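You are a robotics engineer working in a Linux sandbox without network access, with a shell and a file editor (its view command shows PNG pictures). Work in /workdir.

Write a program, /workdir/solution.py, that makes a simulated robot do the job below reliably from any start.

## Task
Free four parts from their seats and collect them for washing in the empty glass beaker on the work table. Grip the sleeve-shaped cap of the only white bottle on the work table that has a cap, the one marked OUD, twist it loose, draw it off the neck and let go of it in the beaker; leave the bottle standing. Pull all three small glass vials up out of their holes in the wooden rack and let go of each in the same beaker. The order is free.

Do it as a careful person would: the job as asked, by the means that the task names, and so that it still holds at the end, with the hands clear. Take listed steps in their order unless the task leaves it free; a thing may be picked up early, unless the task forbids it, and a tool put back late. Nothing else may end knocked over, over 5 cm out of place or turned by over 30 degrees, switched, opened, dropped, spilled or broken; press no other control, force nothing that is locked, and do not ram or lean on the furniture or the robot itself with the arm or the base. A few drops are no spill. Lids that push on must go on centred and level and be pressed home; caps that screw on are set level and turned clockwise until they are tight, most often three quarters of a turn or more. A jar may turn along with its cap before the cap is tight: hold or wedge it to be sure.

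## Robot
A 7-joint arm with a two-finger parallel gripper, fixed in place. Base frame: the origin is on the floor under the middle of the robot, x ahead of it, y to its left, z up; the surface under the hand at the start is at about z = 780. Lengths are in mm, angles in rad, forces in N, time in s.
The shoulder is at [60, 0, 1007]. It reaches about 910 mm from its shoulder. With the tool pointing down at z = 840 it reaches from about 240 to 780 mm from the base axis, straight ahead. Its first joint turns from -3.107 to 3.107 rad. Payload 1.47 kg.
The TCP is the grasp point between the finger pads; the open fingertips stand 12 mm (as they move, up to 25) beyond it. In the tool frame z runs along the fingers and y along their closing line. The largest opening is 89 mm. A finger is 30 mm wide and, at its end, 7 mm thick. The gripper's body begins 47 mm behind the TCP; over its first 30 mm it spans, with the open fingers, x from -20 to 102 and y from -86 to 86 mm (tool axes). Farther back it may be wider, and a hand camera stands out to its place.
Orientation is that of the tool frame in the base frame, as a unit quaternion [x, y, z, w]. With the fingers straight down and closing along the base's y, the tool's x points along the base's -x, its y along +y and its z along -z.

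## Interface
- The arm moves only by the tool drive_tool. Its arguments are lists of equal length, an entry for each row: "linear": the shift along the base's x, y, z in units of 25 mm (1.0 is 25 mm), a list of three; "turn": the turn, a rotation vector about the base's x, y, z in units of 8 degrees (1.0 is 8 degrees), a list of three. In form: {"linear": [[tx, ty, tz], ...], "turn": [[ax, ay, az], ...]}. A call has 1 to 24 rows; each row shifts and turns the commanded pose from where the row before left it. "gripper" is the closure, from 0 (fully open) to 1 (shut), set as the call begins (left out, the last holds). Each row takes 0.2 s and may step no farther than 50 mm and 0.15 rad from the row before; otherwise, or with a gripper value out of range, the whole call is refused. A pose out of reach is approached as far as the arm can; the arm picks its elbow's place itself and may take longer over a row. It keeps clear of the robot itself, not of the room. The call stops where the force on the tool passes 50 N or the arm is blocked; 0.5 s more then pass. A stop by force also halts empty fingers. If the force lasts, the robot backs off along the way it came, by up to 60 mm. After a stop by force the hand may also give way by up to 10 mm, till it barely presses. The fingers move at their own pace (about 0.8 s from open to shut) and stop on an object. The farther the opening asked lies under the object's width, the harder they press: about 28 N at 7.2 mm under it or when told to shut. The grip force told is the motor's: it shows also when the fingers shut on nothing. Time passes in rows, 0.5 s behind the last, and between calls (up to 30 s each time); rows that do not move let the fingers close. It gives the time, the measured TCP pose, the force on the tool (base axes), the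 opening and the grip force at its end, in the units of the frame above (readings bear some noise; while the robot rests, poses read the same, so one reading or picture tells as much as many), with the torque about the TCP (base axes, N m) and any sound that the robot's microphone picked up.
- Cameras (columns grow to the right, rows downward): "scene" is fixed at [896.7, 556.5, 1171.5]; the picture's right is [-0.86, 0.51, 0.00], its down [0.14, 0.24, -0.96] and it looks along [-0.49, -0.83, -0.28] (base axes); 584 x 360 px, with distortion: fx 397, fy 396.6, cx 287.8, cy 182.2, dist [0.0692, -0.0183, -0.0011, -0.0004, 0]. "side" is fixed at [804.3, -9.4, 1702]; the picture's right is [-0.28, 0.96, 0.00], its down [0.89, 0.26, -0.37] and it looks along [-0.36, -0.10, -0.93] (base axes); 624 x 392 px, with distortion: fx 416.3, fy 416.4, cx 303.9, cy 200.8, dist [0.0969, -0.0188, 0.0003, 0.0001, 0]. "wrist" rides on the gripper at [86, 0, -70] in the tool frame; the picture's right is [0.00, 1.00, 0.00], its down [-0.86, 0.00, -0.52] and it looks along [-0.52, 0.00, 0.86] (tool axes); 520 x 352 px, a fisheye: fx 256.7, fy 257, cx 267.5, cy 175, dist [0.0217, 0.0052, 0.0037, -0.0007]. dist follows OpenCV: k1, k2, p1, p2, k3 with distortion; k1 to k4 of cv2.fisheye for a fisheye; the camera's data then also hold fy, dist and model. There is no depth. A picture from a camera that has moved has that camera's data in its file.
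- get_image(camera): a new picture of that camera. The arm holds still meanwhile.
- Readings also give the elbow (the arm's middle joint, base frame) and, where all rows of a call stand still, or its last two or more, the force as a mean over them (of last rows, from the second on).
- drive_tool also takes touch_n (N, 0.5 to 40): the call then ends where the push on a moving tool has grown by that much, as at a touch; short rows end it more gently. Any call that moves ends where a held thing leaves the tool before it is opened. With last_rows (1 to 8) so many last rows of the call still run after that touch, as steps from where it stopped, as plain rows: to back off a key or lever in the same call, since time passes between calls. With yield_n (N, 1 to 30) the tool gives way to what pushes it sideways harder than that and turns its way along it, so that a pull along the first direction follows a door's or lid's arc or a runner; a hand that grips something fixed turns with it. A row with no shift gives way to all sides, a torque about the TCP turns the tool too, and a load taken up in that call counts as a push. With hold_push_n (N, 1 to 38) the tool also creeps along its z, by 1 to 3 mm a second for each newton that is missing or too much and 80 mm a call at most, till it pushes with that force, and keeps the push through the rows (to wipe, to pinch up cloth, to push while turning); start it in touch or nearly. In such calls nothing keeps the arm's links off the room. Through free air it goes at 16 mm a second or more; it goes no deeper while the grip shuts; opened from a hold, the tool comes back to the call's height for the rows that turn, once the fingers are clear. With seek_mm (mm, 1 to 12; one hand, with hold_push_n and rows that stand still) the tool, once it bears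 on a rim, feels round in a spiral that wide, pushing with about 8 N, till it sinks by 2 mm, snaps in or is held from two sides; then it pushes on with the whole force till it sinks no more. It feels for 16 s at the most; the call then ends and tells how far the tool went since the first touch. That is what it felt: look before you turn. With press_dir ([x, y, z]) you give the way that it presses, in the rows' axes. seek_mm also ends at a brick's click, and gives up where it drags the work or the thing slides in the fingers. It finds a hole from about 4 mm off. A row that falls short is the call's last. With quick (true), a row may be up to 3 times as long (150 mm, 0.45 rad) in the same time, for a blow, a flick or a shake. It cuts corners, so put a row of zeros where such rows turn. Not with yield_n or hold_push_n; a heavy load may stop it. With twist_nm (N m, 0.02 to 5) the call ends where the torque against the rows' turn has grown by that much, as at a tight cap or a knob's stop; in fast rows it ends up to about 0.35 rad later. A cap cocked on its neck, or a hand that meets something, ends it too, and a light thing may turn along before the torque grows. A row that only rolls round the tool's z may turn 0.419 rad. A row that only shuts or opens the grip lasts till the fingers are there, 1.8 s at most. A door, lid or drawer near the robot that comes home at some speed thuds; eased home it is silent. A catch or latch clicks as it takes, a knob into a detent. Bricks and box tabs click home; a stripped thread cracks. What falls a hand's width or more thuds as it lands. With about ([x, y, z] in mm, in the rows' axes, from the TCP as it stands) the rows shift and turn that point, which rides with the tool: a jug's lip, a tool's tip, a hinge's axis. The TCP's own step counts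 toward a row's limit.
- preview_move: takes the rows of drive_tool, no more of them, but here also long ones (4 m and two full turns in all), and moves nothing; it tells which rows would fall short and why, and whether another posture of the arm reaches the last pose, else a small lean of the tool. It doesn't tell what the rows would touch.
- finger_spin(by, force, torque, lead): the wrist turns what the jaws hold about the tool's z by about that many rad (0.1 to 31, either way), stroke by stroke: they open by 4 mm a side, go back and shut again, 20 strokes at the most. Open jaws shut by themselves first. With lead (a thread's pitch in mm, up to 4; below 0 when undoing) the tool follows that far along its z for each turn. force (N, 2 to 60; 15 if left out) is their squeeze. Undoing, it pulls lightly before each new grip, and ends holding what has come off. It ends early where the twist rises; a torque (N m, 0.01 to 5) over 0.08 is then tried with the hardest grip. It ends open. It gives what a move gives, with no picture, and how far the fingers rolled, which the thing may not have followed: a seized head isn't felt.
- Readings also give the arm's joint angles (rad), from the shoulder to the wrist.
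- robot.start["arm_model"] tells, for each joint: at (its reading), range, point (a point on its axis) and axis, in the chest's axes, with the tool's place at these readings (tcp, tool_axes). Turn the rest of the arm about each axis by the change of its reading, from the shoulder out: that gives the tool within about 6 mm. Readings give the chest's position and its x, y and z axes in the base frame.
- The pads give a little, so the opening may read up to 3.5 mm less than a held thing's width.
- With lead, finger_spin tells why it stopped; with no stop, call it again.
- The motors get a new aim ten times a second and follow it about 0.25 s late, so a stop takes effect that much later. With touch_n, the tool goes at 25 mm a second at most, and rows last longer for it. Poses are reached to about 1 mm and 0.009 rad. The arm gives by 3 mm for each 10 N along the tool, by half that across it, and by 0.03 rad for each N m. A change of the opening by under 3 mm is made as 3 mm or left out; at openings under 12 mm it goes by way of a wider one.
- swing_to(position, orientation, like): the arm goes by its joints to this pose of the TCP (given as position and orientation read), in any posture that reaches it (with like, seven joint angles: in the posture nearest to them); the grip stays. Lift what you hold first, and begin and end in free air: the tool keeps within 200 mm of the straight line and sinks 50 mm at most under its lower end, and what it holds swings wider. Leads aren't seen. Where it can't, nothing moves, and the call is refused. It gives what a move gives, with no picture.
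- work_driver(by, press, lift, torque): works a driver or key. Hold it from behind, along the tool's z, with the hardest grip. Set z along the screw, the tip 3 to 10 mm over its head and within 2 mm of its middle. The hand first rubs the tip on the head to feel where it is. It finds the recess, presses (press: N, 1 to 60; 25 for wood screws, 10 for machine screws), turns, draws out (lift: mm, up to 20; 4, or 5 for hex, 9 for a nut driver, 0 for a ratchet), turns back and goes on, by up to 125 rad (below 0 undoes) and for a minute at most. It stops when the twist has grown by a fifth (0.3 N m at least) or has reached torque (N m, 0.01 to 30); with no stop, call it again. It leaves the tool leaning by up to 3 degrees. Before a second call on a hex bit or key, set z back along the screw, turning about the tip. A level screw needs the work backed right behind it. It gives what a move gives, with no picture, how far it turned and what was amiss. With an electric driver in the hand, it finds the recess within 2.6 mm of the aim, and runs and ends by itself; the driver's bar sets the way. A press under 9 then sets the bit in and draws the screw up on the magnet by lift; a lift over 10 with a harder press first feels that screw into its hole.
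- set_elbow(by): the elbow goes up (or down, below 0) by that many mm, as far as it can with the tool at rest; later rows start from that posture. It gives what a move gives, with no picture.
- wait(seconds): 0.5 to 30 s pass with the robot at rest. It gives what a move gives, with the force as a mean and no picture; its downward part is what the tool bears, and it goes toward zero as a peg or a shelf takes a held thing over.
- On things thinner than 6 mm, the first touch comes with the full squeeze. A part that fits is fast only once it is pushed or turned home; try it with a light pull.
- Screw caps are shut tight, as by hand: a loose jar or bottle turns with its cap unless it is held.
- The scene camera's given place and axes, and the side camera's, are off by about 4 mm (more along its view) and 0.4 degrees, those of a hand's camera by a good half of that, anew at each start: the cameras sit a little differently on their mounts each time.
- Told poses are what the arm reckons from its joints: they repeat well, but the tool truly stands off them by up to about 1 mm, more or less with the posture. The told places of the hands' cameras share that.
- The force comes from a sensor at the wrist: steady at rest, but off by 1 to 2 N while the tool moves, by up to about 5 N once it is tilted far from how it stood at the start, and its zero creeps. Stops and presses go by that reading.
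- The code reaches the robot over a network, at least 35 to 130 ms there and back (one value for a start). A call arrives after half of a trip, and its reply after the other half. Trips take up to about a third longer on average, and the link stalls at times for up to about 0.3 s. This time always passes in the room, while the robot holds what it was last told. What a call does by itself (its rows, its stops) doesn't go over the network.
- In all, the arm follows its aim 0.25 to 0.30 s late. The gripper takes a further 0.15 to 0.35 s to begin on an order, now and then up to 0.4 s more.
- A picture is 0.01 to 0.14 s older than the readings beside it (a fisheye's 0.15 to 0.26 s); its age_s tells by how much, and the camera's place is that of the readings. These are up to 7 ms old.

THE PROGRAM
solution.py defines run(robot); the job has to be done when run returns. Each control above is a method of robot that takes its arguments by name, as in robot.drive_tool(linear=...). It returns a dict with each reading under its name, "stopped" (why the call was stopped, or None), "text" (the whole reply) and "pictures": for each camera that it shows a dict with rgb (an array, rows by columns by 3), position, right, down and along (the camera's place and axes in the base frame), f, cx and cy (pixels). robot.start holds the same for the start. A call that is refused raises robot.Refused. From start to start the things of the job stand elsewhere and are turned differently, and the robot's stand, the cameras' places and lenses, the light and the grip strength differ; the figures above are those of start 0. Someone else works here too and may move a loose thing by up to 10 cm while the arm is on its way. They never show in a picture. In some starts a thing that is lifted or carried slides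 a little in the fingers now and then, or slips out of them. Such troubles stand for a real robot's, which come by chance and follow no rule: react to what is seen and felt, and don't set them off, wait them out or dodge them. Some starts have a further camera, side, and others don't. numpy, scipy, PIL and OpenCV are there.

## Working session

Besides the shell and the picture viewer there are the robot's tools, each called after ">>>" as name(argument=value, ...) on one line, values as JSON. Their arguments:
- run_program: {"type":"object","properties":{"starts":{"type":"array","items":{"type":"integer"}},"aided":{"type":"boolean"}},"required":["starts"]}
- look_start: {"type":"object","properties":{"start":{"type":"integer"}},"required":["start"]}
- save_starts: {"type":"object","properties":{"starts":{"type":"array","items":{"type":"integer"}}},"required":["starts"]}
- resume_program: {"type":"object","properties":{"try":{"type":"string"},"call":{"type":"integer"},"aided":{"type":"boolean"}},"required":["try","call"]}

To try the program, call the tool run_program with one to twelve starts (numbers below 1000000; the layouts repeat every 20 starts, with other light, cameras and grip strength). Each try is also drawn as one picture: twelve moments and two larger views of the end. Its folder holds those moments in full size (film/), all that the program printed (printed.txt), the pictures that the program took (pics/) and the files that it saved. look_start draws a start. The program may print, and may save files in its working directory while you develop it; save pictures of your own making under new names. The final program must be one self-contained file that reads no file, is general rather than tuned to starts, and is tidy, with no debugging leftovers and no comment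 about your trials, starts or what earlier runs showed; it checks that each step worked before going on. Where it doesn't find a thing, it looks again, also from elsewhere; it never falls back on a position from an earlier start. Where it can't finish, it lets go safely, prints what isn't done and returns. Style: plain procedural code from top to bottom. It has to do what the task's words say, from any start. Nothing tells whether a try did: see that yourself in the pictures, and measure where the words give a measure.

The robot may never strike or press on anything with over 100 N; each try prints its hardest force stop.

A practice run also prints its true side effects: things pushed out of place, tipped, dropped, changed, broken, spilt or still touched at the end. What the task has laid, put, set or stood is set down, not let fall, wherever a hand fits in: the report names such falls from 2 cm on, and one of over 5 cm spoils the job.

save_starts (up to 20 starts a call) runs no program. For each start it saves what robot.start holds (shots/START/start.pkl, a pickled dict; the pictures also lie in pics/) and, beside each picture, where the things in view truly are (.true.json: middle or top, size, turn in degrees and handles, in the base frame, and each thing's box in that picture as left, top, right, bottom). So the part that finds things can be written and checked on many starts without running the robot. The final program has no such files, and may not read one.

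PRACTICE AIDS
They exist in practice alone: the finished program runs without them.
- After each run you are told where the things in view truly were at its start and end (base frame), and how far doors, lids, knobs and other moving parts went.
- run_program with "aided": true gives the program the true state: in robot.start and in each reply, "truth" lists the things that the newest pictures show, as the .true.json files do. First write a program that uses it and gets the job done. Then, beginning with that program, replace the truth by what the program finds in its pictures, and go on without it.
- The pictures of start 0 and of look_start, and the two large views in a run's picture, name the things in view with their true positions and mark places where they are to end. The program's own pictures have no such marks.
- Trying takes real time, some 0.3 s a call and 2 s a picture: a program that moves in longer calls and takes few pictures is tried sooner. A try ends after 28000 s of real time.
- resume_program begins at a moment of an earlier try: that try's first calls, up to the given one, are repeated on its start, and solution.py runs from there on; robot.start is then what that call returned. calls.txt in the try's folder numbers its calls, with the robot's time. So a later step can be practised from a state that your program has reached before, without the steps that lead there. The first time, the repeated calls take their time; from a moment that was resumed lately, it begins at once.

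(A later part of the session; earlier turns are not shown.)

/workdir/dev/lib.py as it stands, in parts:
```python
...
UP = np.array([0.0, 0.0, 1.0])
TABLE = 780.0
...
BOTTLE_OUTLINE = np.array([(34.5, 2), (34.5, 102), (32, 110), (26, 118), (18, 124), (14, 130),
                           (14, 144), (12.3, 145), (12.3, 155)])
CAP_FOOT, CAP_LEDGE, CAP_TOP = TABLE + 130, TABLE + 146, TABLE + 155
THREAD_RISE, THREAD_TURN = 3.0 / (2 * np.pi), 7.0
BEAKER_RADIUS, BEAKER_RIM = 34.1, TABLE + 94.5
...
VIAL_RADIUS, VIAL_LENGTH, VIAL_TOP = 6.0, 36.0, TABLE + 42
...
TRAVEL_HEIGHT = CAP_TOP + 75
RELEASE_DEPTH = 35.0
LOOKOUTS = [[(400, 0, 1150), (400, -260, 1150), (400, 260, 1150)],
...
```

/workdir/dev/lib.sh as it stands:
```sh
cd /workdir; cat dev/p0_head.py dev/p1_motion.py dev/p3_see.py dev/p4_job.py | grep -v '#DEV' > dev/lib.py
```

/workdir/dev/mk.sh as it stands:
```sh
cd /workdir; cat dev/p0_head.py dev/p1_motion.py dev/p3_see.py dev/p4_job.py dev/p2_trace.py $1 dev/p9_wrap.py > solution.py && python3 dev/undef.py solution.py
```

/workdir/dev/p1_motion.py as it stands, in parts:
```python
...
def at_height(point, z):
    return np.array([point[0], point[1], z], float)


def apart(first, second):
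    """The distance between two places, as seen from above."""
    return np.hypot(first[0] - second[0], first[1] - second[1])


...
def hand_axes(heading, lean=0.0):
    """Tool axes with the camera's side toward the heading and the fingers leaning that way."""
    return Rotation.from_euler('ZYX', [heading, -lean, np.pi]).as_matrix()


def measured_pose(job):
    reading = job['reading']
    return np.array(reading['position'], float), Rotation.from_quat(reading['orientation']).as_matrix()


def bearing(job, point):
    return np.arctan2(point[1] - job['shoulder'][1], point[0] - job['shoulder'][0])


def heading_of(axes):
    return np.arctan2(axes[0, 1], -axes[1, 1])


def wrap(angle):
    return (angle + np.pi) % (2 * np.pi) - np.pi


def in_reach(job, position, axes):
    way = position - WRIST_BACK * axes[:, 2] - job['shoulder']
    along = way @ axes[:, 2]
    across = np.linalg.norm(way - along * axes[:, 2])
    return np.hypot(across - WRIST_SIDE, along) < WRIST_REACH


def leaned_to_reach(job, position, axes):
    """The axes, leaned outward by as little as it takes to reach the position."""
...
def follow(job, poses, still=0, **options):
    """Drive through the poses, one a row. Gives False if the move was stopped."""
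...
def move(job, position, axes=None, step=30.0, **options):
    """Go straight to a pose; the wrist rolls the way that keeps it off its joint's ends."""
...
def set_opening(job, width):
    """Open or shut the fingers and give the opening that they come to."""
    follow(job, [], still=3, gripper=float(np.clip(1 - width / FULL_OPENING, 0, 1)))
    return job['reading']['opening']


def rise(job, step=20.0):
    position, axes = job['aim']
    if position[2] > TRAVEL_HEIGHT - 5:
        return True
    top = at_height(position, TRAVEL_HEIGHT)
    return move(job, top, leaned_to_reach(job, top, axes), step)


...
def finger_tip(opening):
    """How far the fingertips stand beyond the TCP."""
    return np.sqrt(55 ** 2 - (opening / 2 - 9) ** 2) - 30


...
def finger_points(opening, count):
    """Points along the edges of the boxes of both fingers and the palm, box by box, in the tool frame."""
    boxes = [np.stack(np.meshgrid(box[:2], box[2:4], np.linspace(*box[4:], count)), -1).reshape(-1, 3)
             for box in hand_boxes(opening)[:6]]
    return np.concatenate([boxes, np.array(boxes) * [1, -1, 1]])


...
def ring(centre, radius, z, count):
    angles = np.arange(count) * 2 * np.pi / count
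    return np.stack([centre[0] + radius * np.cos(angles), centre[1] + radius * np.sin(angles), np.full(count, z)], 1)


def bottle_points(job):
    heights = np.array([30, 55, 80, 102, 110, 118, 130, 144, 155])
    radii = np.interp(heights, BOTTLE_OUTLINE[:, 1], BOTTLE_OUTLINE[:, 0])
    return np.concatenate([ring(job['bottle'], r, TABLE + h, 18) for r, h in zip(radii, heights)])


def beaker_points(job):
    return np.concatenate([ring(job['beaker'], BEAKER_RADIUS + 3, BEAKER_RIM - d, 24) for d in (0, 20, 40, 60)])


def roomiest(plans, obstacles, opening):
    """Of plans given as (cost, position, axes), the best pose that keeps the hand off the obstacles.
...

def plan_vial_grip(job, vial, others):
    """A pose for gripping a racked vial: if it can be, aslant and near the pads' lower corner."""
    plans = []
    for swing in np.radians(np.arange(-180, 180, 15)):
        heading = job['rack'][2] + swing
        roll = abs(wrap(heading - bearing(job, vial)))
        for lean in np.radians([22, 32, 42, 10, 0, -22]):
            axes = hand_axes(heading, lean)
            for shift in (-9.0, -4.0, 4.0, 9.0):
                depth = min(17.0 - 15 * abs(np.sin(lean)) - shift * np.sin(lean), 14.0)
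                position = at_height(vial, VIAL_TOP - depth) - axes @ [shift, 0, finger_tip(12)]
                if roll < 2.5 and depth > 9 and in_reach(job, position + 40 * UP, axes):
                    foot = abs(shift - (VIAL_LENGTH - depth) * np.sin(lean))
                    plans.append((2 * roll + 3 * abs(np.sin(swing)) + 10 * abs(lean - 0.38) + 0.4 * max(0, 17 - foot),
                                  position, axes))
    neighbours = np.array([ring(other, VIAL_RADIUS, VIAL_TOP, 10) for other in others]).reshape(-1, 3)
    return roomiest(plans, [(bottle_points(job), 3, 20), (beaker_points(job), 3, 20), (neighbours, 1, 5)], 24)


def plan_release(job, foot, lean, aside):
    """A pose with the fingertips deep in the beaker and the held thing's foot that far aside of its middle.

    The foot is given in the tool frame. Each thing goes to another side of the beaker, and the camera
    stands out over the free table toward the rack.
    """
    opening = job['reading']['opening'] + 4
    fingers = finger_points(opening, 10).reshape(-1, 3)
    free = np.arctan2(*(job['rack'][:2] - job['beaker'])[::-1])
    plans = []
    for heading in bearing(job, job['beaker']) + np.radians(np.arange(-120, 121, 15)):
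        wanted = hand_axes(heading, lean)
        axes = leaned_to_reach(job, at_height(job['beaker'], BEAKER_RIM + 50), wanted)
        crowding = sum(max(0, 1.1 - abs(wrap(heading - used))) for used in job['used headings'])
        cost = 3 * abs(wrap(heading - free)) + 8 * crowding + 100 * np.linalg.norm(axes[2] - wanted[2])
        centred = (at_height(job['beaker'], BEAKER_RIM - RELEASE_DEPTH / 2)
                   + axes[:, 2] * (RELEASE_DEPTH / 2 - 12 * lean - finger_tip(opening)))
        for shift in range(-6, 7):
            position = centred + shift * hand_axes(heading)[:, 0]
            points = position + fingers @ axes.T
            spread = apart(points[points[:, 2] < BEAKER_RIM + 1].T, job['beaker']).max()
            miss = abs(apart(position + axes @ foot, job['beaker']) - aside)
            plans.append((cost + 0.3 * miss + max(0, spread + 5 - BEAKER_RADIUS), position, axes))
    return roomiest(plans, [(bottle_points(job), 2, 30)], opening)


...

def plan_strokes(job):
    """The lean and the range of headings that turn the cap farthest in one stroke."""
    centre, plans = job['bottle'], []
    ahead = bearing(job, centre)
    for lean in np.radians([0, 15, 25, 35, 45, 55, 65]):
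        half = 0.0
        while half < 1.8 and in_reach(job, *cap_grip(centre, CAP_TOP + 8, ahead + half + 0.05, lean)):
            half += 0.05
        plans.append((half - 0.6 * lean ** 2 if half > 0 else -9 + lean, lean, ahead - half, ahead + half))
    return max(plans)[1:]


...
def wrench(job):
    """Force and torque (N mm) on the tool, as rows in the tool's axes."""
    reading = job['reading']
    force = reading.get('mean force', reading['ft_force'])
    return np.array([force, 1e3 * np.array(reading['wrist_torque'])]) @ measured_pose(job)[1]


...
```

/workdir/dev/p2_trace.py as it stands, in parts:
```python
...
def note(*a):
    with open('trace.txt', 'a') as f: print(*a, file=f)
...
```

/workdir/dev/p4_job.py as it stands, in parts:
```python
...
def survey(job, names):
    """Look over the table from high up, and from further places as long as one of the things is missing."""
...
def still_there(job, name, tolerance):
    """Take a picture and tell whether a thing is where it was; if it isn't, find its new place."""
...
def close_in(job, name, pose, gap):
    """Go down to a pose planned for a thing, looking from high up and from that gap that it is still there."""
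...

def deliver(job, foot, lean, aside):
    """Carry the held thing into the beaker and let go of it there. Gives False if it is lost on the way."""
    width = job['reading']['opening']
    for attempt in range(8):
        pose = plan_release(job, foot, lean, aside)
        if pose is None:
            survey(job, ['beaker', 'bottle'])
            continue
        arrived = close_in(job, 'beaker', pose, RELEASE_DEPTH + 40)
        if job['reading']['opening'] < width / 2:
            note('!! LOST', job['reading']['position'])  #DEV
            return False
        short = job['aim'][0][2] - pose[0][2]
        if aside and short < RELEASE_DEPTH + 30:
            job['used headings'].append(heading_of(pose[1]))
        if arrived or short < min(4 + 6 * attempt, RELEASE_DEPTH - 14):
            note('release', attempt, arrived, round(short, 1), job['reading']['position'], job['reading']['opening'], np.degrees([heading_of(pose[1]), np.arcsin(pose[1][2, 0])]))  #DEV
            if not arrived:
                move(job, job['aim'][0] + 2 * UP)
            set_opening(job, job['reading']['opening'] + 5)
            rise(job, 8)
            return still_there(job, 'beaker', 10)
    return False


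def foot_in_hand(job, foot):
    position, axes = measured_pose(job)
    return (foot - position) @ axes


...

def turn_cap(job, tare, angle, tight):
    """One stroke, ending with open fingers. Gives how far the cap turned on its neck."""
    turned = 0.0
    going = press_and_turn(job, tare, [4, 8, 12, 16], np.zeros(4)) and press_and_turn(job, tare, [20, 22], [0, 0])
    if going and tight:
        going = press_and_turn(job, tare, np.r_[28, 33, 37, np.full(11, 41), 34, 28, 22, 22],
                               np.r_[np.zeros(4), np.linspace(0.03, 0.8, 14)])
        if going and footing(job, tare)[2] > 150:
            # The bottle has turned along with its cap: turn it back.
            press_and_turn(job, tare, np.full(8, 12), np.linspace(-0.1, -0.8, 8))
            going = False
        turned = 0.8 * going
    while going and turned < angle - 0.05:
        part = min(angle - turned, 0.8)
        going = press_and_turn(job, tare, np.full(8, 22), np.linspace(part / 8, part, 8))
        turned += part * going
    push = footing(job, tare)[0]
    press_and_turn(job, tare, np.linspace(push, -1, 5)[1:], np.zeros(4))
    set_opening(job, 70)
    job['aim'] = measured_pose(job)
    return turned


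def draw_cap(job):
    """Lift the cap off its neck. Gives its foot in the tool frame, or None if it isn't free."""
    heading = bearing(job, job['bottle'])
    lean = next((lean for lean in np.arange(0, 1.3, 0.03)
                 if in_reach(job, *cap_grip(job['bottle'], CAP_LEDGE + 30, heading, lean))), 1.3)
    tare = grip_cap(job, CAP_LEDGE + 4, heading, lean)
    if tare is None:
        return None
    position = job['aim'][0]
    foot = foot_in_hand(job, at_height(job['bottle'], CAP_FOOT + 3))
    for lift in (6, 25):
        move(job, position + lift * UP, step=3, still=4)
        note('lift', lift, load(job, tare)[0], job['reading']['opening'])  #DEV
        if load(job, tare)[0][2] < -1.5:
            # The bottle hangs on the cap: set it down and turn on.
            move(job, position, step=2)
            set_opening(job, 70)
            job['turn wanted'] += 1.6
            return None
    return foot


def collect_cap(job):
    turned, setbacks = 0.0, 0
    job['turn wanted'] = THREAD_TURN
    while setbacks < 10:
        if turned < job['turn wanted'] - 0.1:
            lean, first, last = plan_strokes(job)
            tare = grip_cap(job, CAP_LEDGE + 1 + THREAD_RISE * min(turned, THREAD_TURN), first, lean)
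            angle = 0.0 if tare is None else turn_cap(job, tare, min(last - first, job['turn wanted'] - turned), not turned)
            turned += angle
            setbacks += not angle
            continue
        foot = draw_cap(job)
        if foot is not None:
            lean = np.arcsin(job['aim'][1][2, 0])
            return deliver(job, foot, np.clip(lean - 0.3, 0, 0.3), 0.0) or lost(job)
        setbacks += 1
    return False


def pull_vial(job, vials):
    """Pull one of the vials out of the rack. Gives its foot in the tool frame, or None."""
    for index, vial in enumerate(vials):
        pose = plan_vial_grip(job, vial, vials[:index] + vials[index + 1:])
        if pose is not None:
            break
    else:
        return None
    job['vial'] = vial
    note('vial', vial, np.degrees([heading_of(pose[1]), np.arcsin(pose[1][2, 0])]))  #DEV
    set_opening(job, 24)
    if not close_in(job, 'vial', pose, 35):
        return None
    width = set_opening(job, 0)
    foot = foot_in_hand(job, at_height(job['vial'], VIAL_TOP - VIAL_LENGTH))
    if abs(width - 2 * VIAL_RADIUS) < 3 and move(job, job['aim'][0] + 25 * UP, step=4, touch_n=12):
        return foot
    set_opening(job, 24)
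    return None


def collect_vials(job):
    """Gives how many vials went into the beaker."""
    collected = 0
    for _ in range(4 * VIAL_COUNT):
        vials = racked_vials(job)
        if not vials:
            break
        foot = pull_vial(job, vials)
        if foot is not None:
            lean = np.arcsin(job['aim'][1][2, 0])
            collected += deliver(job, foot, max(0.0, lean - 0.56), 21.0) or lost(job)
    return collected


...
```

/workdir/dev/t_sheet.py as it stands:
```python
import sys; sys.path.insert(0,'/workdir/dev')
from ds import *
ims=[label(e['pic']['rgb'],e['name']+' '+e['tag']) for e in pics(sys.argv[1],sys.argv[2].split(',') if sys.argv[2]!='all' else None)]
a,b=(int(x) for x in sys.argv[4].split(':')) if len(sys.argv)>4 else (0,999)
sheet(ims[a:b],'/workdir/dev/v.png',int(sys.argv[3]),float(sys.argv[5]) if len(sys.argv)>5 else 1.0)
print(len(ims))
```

>>> run_program(starts=[102,107,110,106])

```text
start 102: the program ran to its end; ended at 357 s after 214 calls; force stops 0; side effects: none; picture: runs/020_start102/film.png
truly, at the start (base frame, mm): perfume stock bottle middle [856.0, -49.0, 853.0], turned 179.0 degrees; beaker top [532.0, -112.0, 784.0], turned 138.0 degrees; glass vial middle [625.0, 150.0, 804.0], turned 90.0 degrees; glass vial middle [703.0, 150.0, 804.0], turned 90.0 degrees; glass vial middle [677.0, 150.0, 804.0], turned 90.0 degrees; lab beaker middle [533.0, -113.0, 827.0], turned 138.0 degrees; vial rack middle [690.0, 150.0, 790.0], turned 0.0 degrees
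truly, at the end (base frame, mm): perfume stock bottle middle [854.0, -46.0, 853.0], turned -178.0 degrees; beaker top [531.0, -113.0, 784.0], turned 140.0 degrees; glass vial middle [522.0, -92.0, 825.0], turned 31.0 degrees; glass vial middle [525.0, -135.0, 826.0], turned 158.0 degrees; glass vial middle [509.0, -115.0, 826.0], turned 93.0 degrees; lab beaker middle [532.0, -114.0, 827.0], turned 140.0 degrees; bottle cap middle [527.0, -114.0, 797.0], turned -74.0 degrees; vial rack middle [690.0, 150.0, 790.0], turned 0.0 degrees
cap True
vials 3

start 107: the program ran to its end; ended at 312 s after 174 calls; force stops 0; side effects: none; picture: runs/020_start107/film.png
truly, at the start (base frame, mm): perfume stock bottle middle [446.0, -71.0, 853.0], turned -13.0 degrees; beaker top [443.0, -332.0, 784.0], turned -153.0 degrees; glass vial middle [525.0, 100.0, 804.0], turned 90.0 degrees; glass vial middle [603.0, 100.0, 804.0], turned 90.0 degrees; glass vial middle [577.0, 100.0, 804.0], turned 90.0 degrees; bottle cap middle [446.0, -71.0, 922.0], turned -13.0 degrees; vial rack middle [590.0, 100.0, 790.0], turned 0.0 degrees
truly, at the end (base frame, mm): perfume stock bottle middle [446.0, -71.0, 853.0], turned -12.0 degrees; beaker top [443.0, -332.0, 784.0], turned -153.0 degrees; glass vial middle [465.0, -322.0, 802.0], turned -92.0 degrees; glass vial middle [438.0, -355.0, 802.0], turned 160.0 degrees; glass vial middle [421.0, -333.0, 826.0], turned 93.0 degrees; lab beaker middle [445.0, -331.0, 827.0], turned -153.0 degrees; bottle cap middle [438.0, -331.0, 797.0], turned 106.0 degrees
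cap True
vials 3

start 110: the program ran to its end; ended at 338 s after 196 calls; force stops 0; side effects: none; picture: runs/020_start110/film.png
truly, at the start (base frame, mm): perfume stock bottle middle [744.0, -102.0, 853.0], turned 116.0 degrees; beaker top [629.0, -133.0, 784.0], turned 104.0 degrees; glass vial middle [653.0, 100.0, 804.0], turned 90.0 degrees
truly, at the end (base frame, mm): perfume stock bottle middle [743.0, -101.0, 853.0], turned 117.0 degrees; beaker top [629.0, -134.0, 784.0], turned 105.0 degrees; glass vial middle [644.0, -114.0, 802.0], turned -50.0 degrees; glass vial middle [623.0, -156.0, 826.0], turned 165.0 degrees; lab beaker middle [630.0, -136.0, 827.0], turned 105.0 degrees; bottle cap middle [631.0, -136.0, 797.0], turned -125.0 degrees; vial rack middle [640.0, 100.0, 790.0], turned 0.0 degrees; vial stopper middle [894.0, -121.0, 794.0], turned -130.0 degrees; vial stopper middle [895.0, -114.0, 785.0], turned -127.0 degrees; vial stopper middle [894.0, -116.0, 789.0], turned -145.0 degrees; vial stopper middle [895.0, -125.0, 788.0], turned -4.0 degrees; vial stopper middle [906.0, -156.0, 788.0], turned -111.0 degrees; vial stopper middle [900.0, -112.0, 788.0], turned -173.0 degrees; taped carton middle [911.0, -280.0, 894.0], turned -90.0 degrees; vial stopper middle [905.0, -131.0, 787.0], turned -124.0 degrees; vial stopper middle [903.0, -150.0, 785.0], turned -36.0 degrees
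cap True
vials 3

start 106: the program ran to its end; ended at 372 s after 223 calls; force stops 0; side effects: none; picture: runs/020_start106/film.png
truly, at the start (base frame, mm): perfume stock bottle middle [787.0, -136.0, 853.0], turned -89.0 degrees; beaker top [500.0, -183.0, 784.0], turned -117.0 degrees; glass vial middle [703.0, 50.0, 804.0], turned 90.0 degrees; lab beaker middle [501.0, -182.0, 827.0], turned -117.0 degrees; bottle cap middle [787.0, -136.0, 922.0], turned -89.0 degrees
truly, at the end (base frame, mm): perfume stock bottle middle [787.0, -135.0, 853.0], turned -88.0 degrees; beaker top [500.0, -183.0, 784.0], turned -117.0 degrees; glass vial middle [511.0, -173.0, 802.0], turned -53.0 degrees; glass vial middle [489.0, -197.0, 827.0], turned 180.0 degrees; glass vial middle [509.0, -202.0, 826.0], turned -169.0 degrees; lab beaker middle [501.0, -181.0, 827.0], turned -117.0 degrees; bottle cap middle [493.0, -193.0, 797.0], turned 5.0 degrees; vial rack middle [690.0, 50.0, 790.0], turned 0.0 degrees
cap True
vials 3
```

```bash
cd /workdir/dev && grep -v '^pt' ../runs/020_start102/trace.txt | cut -c1-170; python3 t_sheet.py 'runs/020_start102' all 3 17:35
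```

```text
see 2 12.6 find beaker 0.83 [ 532.42 -112.88]  
see 2 12.6 find bottle 0.73 [856.88 -48.  ]  
see 2 12.6 find rack 0.89 [689.88 148.81   0.  ]  
see 3 24.5 again bottle 0.74 [856.62 -49.42] d 1.4 
see 4 27.4 again bottle 0.71 [856.42 -49.21] d 0.3 
grip [ 45.   -52.15] 24.4
see 5 58.3 again bottle 0.71 [856.73 -48.71] d 0.9 
see 6 61.3 again bottle 0.74 [856.52 -48.75] d 0.2 
grip [ 45.   -52.17] 24.4
see 7 90.5 again bottle 0.77 [854.66 -46.63] d 0.0 
see 8 93.2 again bottle 0.74 [855.28 -46.21] d 0.8 
grip [ 45.   -54.92] 24.8
see 9 122.8 again bottle 0.75 [854.11 -45.82] d 0.8 
see 10 126.6 again bottle 0.74 [854.52 -46.24] d 0.6 
grip [ 45.   -54.86] 23.9
see 11 154.9 again bottle 0.76 [853.78 -45.02] d 0.3 
see 12 157.6 again bottle 0.82 [854.2  -45.44] d 0.6 
grip [27.5  -3.23] 24.4
lift 6 [-0.07  0.09 -0.67] 24.4
lift 25 [-0.24 -0.03 -0.49] 24.4
see 13 173.5 again beaker 0.84 [ 532.   -112.04] d 0.9 
see 14 177.8 again beaker 0.73 [ 532.21 -111.83] d 0.3 
release 0 True 0.0 [533.4, -111.0, 867.0] 24.4 [61.56 10.31]
see 15 189.6 again beaker 0.84 [ 531.9  -112.04] d 0.4 
see 16 193.1 again rack 0.57 [690.25 149.75   0.01] d 1.0 
see 16 193.1 again beaker 0.0 [ 526.06 -117.88] d 8.2 
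see 16 193.1 find beaker 0.33 [933.23 -41.71] d 407.4 
see 16 193.1 again bottle 0.52 [854.41 -45.02] d 0.5 
holes [0.8  0.32 0.77 0.67 0.3  0.36]
vial [703.12 150.94] [ 0.86 22.  ]
see 17 198.6 again vial 0.88 [703.44 150.63] d 0.4 
see 18 206.5 again vial 0.93 [703.31 150.19] d 0.5 
see 19 219.5 again beaker 0.84 [ 531.9  -112.04] d 0.0 
see 20 223.9 again beaker 0.78 [ 532.1  -111.94] d 0.2 
release 0 True 0.0 [530.4, -116.2, 865.6] 12.0 [61.64 -0.  ]
see 21 236.1 again beaker 0.83 [ 532.1  -111.94] d 0.0 
see 22 239.8 again rack 0.7 [689.69 149.92   0.02] d 0.6 
see 22 239.8 again beaker 0.0 [ 526.27 -117.77] d 8.2 
see 22 239.8 find beaker 0.35 [933.92 -42.85] d 407.7 
see 22 239.8 again bottle 0.51 [853.66 -44.81] d 0.8 
holes [0.78 0.3  0.74 0.33 0.3  0.37]
vial [677.   150.77] [ 0.93 22.  ]
see 23 244.8 again vial 0.85 [677.31 150.52] d 0.4 
see 24 252.7 again vial 0.88 [677.   150.33] d 0.4 
see 25 265.5 again beaker 0.82 [ 532.42 -111.73] d 0.4 
see 26 269.9 again beaker 0.76 [ 532.42 -111.52] d 0.2 
release 0 True 0.0 [528.5, -112.8, 865.7] 12.0 [1.66 0.  ]
see 27 281.8 again beaker 0.81 [ 532.   -112.35] d 0.9 
see 28 285.4 again rack 0.85 [690.06 150.29   0.01] d 0.5 
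see 28 285.4 again beaker 0.0 [ 526.17 -118.19] d 8.2 
see 28 285.4 find beaker 0.32 [933.65 -41.81] d 407.8 
see 28 285.4 again bottle 0.54 [854.28 -45.02] d 0.7 
holes [0.83 0.31 0.31 0.29 0.34 0.32]
vial [625.44 150.48] [ 0.61 22.  ]
see 29 290.4 again vial 0.85 [625.44 150.48] d 0.0 
see 30 298.3 again vial 0.89 [625.44 150.48] d 0.0 
see 31 312.5 again beaker 0.79 [ 531.38 -112.98] d 0.9 
see 32 317.6 again beaker 0.84 [ 531.38 -112.67] d 0.3 
  ## ['move', 'close_in', 'deliver'] 323.4 [533.3, -116.6, 869.7] 12.0 ["stopped in row 19: the force on the tool changed by as much as was asked; the commanded pose now 
see 33 331.3 again beaker 0.81 [ 532.52 -112.88] d 1.2 
see 34 336.5 again beaker 0.77 [ 532.31 -112.88] d 0.2 
release 1 True 0.0 [530.1, -109.6, 865.3] 12.0 [-58.45   0.  ]
see 35 348.7 again beaker 0.8 [ 531.48 -112.77] d 0.8 
see 36 352.8 again rack 0.96 [690.06 150.1    0.  ] d 0.2 
see 36 352.8 again beaker 0.0 [ 525.65 -118.6 ] d 8.2 
see 36 352.8 find beaker 0.33 [934.27 -43.94] d 408.6 
see 36 352.8 again bottle 0.5 [854.07 -45.44] d 0.5 
holes [0.31 0.31 0.31 0.32 0.32 0.35]
38
```

View /workdir/runs/020_start102/film.png

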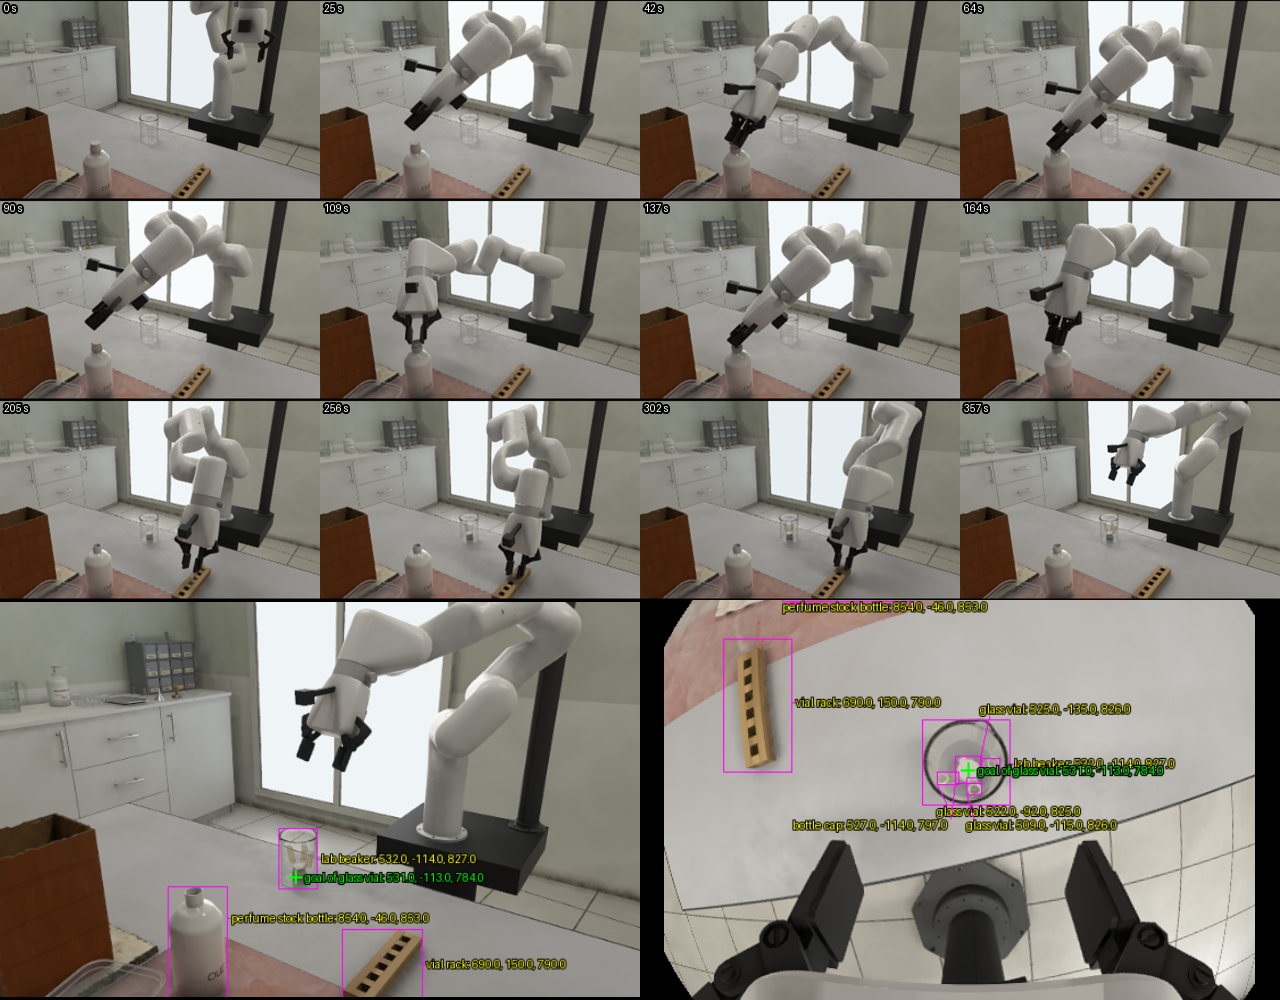

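```bash
cd /workdir/dev && grep -h END ../runs/019_*/printed.txt | cut -c1-200; python3 - <<'E'
s=open('p1_motion.py').read()
a=s.index('def plan_vial_grip('); b=s.index('def plan_strokes(')
s=s[:a]+'''def plan_vial_grip(job, vial, others):
    """A pose for gripping a racked vial: if it can be, from straight above and near the pads' edge."""
    plans = []
    for swing in np.radians(np.arange(-180, 180, 15)):
        heading = job['rack'][2] + swing
        roll = abs(wrap(heading - bearing(job, vial)))
        for lean in np.radians([0, 10, 20, 30, 40, -20]):
            axes = hand_axes(heading, lean)
            for shift in (-9.0, -4.0, 4.0, 9.0):
                depth = min(17.0 - 15 * abs(np.sin(lean)) - shift * np.sin(lean), 16.0)
                position = at_height(vial, VIAL_TOP - depth) - axes @ [shift, 0, finger_tip(12)]
                if roll < 2.5 and depth > 9 and in_reach(job, position + 40 * UP, axes):
                    plans.append((2 * roll + 3 * abs(np.sin(swing)) + 10 * abs(lean) + 0.4 * shift, position, axes))
    neighbours = np.array([ring(other, VIAL_RADIUS, VIAL_TOP, 10) for other in others]).reshape(-1, 3)
    return roomiest(plans, [(bottle_points(job), 3, 20), (beaker_points(job), 3, 20), (neighbours, 1, 5)], 24)


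def plan_release(job, body, lean):
    """A pose with the fingertips deep in the beaker and the held thing over a free spot of its floor.

    The thing's body is given as points in the tool frame. The first thing goes to one side and the
    others across from it, with the camera standing out toward the robot or the rack.
    """
    opening = job['reading']['opening'] + 4
    hand = np.concatenate([*finger_points(opening, 10), body])
    ahead = bearing(job, job['beaker'])
    side = np.sign(wrap(bearing(job, job['rack']) - ahead))
    plans = []
    for swing in np.radians(np.arange(-120, 121, 15)):
        wanted = hand_axes(ahead + swing, lean)
        axes = leaned_to_reach(job, at_height(job['beaker'], BEAKER_RIM + 50), wanted)
        cost = 2 * abs(swing - side * (1.05 if job['spots'] else -2.1)) + 100 * np.linalg.norm(axes[2] - wanted[2])
        centred = (at_height(job['beaker'], BEAKER_RIM - RELEASE_DEPTH / 2)
                   + axes[:, 2] * (RELEASE_DEPTH / 2 - 12 * lean - finger_tip(opening)))
        for shift in range(-8, 9):
            position = centred + shift * hand_axes(ahead + swing)[:, 0]
            points = position + hand @ axes.T
            spread = apart(points[points[:, 2] < BEAKER_RIM + 1].T, job['beaker']).max()
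            spot = (position + axes @ body.mean(0))[:2] - job['beaker']
            crowding = sum(max(0, room - apart(spot, taken)) for taken, room in job['spots'])
            plans.append((cost + 0.5 * crowding + 0.5 * abs(np.linalg.norm(spot) - 16)
                          + 2 * max(0, spread + 3.6 - BEAKER_RADIUS), position, axes))
    return roomiest(plans, [(bottle_points(job), 2, 30)], opening)


def cap_grip(centre, height, heading, lean, least_shift=0.0):
    """The pose for gripping the cap with the fingers' lowest corners at that height."""
    axes = hand_axes(heading, lean)
    shift = np.clip(20 * np.sin(lean), least_shift, 11.0)
    return at_height(centre, height + (15 - shift) * np.sin(lean)) - axes @ [-shift, 0, finger_tip(25)], axes


'''+s[b:]
s=s.replace('''def wrap(angle):''','''def lean_of(axes):
    return np.arcsin(axes[2, 0])


def wrap(angle):''')
open('p1_motion.py','w').write(s)
s=open('p0_head.py').read()
s=s.replace("RELEASE_DEPTH = 35.0","RELEASE_DEPTH = 36.0").replace("CAP_FOOT, CAP_LEDGE, CAP_TOP = TABLE + 130,","CAP_RADIUS, CAP_LENGTH = 14.0, 25.0\nCAP_FOOT, CAP_LEDGE, CAP_TOP = TABLE + 130,")
open('p0_head.py','w').write(s)
s=open('p4_job.py').read()
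a=s.index('def deliver('); b=s.index('def turn_cap(')
s=s[:a]+'''def held_body(job, radius, ends):
    """Points round both ends of a gripped cylinder, in the tool frame."""
    position, axes = measured_pose(job)
    across = np.linalg.svd(np.diff(ends, axis=0))[2][1:]
    rim = ring((0, 0), radius, 0.0, 12)[:, :2] @ across
    return (np.concatenate([end + rim for end in ends]) - position) @ axes


def deliver(job, body):
    """Carry the held thing into the beaker and let go of it there. Gives False if it is lost on the way."""
    width = job['reading']['opening']
    lean = np.clip(lean_of(job['aim'][1]) - 0.35, 0, 0.3)
    for attempt in range(8):
        pose = plan_release(job, body, lean)
        if pose is None:
            survey(job, ['beaker', 'bottle'])
            continue
        spot = (pose[0] + pose[1] @ body.mean(0))[:2] - job['beaker']
        arrived = close_in(job, 'beaker', pose, RELEASE_DEPTH + 40)
        if job['reading']['opening'] < width / 2:
            note('!! LOST', job['reading']['position'])  #DEV
            return False
        short = job['aim'][0][2] - pose[0][2]
        if short < RELEASE_DEPTH:
            job['spots'].append((spot, width / 2 + VIAL_RADIUS + 5))
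        if arrived or short < min(4 + 6 * attempt, RELEASE_DEPTH - 14):
            note('release', attempt, arrived, round(short, 1), job['reading']['position'], job['reading']['opening'], np.degrees([heading_of(pose[1]), lean_of(pose[1])]), spot)  #DEV
            if not arrived:
                move(job, job['aim'][0] + 2 * UP)
            set_opening(job, job['reading']['opening'] + 5)
            rise(job, 8)
            return still_there(job, 'beaker', 10)
    return False


def grip_cap(job, pose):
    """Grip the cap's narrow upper part. Gives the tare of the force sensor, or None."""
    rise(job)
    set_opening(job, 70)
    if close_in(job, 'bottle', pose, 22):
        follow(job, [], still=4)
        tare = wrench(job)
        width = set_opening(job, 0)
        note('grip', np.degrees([heading_of(pose[1]), lean_of(pose[1])]), width)  #DEV
        if abs(width - 2 * BOTTLE_OUTLINE[-1, 0]) < 1.5:
            return tare
        set_opening(job, 70)
    return None


'''+s[b:]
s=s.replace("grip_cap(job, CAP_LEDGE + 4, heading, lean)","grip_cap(job, cap_grip(job['bottle'], CAP_LEDGE + 4, heading, lean, 9.0))")
s=s.replace("grip_cap(job, CAP_LEDGE + 1 + THREAD_RISE * min(turned, THREAD_TURN), first, lean)","grip_cap(job, cap_grip(job['bottle'], CAP_LEDGE + 1 + THREAD_RISE * min(turned, THREAD_TURN), first, lean))")
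s=s.replace("foot = foot_in_hand(job, at_height(job['bottle'], CAP_FOOT + 3))","body = held_body(job, CAP_RADIUS, [at_height(job['bottle'], z + 3) for z in (CAP_FOOT, CAP_TOP)])")
s=s.replace("foot = foot_in_hand(job, at_height(job['vial'], VIAL_TOP - VIAL_LENGTH))","body = held_body(job, VIAL_RADIUS, [at_height(job['vial'], z) for z in (VIAL_TOP - VIAL_LENGTH, VIAL_TOP)])")
s=s.replace("return foot","return body").replace("foot = draw_cap","body = draw_cap").replace("foot = pull_vial","body = pull_vial").replace("if foot is not None","if body is not None").replace("Gives its foot in","Gives its body in")
s=s.replace("            lean = np.arcsin(job['aim'][1][2, 0])\n","")
s=s.replace("deliver(job, foot, np.clip(lean - 0.3, 0, 0.3), 0.0)","deliver(job, body)").replace("deliver(job, foot, max(0.0, lean - 0.56), 21.0)","deliver(job, body)").replace("'used headings'","'spots'")
open('p4_job.py','w').write(s)
E
sh mk.sh; sh lib.sh; cat > t_plan.py <<'E'
import sys; sys.path.insert(0,'/workdir/dev')
from lib import *
import time
np.set_printoptions(precision=1,suppress=True)
for bk,bt,rk in (((632,-55.),(578,-232.),(740,50,0.)),((443,-332.),(446,-71.),(590,100,0.)),((629,-133.),(744,-102.),(640,100,0.))):
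  job={'shoulder':np.array([60,0,1007.]),'reading':{'opening':12},'rack':np.array(rk),'beaker':np.array(bk),'bottle':np.array(bt),'spots':[]}
  def spread(p,a,o):
    q=p+finger_points(o,30).reshape(-1,3)@a.T; return apart(q[q[:,2]<BEAKER_RIM].T,job['beaker']).max().round(1)
  def at(p,a,o): job['reading']=dict(position=p,orientation=Rotation.from_matrix(a).as_quat(),opening=o)
  for lean in (0.8,0.5,0.3,0):
    p,a=cap_grip(job['bottle'],CAP_LEDGE+4,0,lean,9); at(p,a,24.5); body=held_body(job,14,[at_height(job['bottle'],z) for z in (913,938)])
    p,a=plan_release(job,body,np.clip(lean-.35,0,.3)); spot=(p+a@body.mean(0))[:2]-job['beaker']; print(lean,'rel',p-at_height(job['beaker'],0),round(np.degrees(heading_of(a))),spot,spread(p,a,24.5))
  job['spots'].append((spot,23.3))
  V=[np.array([rk[0]+x,rk[1]]) for x in (13,-13,-65)]
  for i in range(3):
    p,a=plan_vial_grip(job,V[i],V[i+1:]); at(p,a,12); body=held_body(job,6,[at_height(V[i],z) for z in (786,822)])
    print(p,np.degrees([heading_of(a),np.arcsin(a[2,0])]),body.mean(0),end=''); t=time.time()
    p,a=plan_release(job,body,0); spot=(p+a@body.mean(0))[:2]-job['beaker']; job['spots'].append((spot,17)); print('  rel',p-at_height(job['beaker'],0),round(np.degrees(heading_of(a))),spot,spread(p,a,12))
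E
python3 t_plan.py
```

```text
END [([5.0, -20.0, 18.0], 0), ([0.0, 20.0, 41.0], 154), ([2.0, -7.0, 43.0], 0)] [ 0.  0. 13.] 0
END [([-17.0, -16.0, 18.0], 0), ([-3.0, -6.0, 79.0], 0), ([-3.0, -6.0, 43.0], 0)] [ 1. -1. 13.] 0
END [([1.0, -2.0, 43.0], 0), ([3.0, 12.0, 67.0], 94), ([0.0, 20.0, 41.0], 158)] [ 0.  0. 13.] 0
END [([4.0, -21.0, 18.0], 4), ([-2.0, 11.0, 31.0], 91), ([-6.0, -19.0, 41.0], 20)] [ 0.  0. 13.] 0
END [([-2.0, -4.0, 18.0], 0), ([3.0, 12.0, 42.0], 90), ([5.0, 12.0, 18.0], 180)] [-13. -27. 104.] 0
END [([17.0, -8.0, 6.0], 90), ([3.0, 10.0, 31.0], 91), ([-5.0, -20.0, 41.0], 18)] [-1.  0. 13.] 0
END [([3.0, 11.0, 31.0], 91), ([3.0, -16.0, 43.0], 41), ([14.0, -10.0, 43.0], 36)] [-1.  0. 13.] 0
END [([179.0, 234.0, 20.0], 0)] [-3.  2. 13.] 0
END [([-6.0, -10.0, 44.0], 16), ([-12.0, -19.0, 78.0], 16), ([-60.0, -87.0, 2.0], 91)] [ 0.  0. 13.] 0
END [([3.0, -21.0, 18.0], 0), ([11.0, 11.0, 43.0], 37), ([-9.0, -18.0, 41.0], 24)] [ 1.  1. 13.] 0
unused ['CAP_LENGTH', 'traceback']
lines 922 long [511, 800, 801, 869, 901, 906, 911]
0.8 rel [ -2.9  -4.  866.4] -125 [1.  1.4] 33.2
0.5 rel [  0.2   0.2 865. ] -125 [4.9 6.9] 30.4
0.3 rel [  0.    0.  863.2] -125 [6.3 8.8] 29.4
0 rel [  0.    0.  863.2] -125 [5.2 7.3] 29.4
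[757.5  50.  832.1] [-0. 10.] [-9.4 -0.  26.9]  rel [ -4.1  -5.7 863.5] 55 [ -9.5 -13.3] 29.1
[736.   50.  830.9] [0. 0.] [-9.  -0.  26.9]  rel [  2.9  -6.4 863.5] 115 [  6.6 -14.6] 29.1
[683.7  52.3 830.9] [15.  0.] [-9.   0.  26.9]  rel [ -7.    0.7 863.5] -5 [-15.9   1.5] 29.1
0.8 rel [ -4.7  -1.6 866.4] -161 [1.6 0.6] 33.2
0.5 rel [  0.3   0.1 865. ] -161 [8.  2.8] 30.4
0.3 rel [  0.    0.  863.2] -161 [10.3  3.5] 29.4
0 rel [  0.    0.  863.2] -161 [8.5 2.9] 29.4
[612.  100.  830.9] [0. 0.] [-9.  -0.  26.9]  rel [ -6.6  -2.3 863.5] 19 [-15.1  -5.2] 29.1
[586.  100.  830.9] [0. 0.] [-9.  -0.  26.9]  rel [ -1.3  -6.9 863.5] 79 [ -3.  -15.7] 29.1
[534.  100.  830.9] [0. 0.] [-9.  -0.  26.9]  rel [ -5.3   4.6 863.5] -41 [-12.1  10.5] 29.1
0.8 rel [  3.6  -3.4 866.4] -43 [-1.3  1.2] 33.2
0.5 rel [  0.2   0.2 865. ] -133 [5.8 6.2] 30.4
0.3 rel [  0.    0.  863.2] -133 [7.4 7.9] 29.4
0 rel [  0.    0.  863.2] -133 [6.2 6.6] 29.4
[662.  100.  830.9] [0. 0.] [-9.  -0.  26.9]  rel [ -4.8  -5.1 863.5] 47 [-10.9 -11.7] 29.1
[636.  100.  830.9] [0. 0.] [-9.  -0.  26.9]  rel [ -6.2   3.3 863.5] -28 [-14.1   7.6] 29.1
[584.  100.  830.9] [0. 0.] [-9.  -0.  26.9]  rel [  0.2  -7.  863.5] 92 [  0.5 -16. ] 29.1
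```

```bash
cd /workdir/dev && sed -i 's/RELEASE_DEPTH \/ 2 - 12 \* lean/RELEASE_DEPTH \/ 2 - 17 * lean/' p1_motion.py && sh mk.sh && sh lib.sh && python3 t_plan.py | head -3
```

```text
unused ['CAP_LENGTH', 'traceback']
lines 922 long [511, 800, 801, 869, 901, 906, 911]
0.8 rel [ -0.3  -0.4 867.8] -125 [3.6 5. ] 30.5
0.5 rel [  0.2   0.3 865.7] -125 [5. 7.] 30.4
0.3 rel [  0.    0.  863.2] -125 [6.3 8.8] 29.4
```

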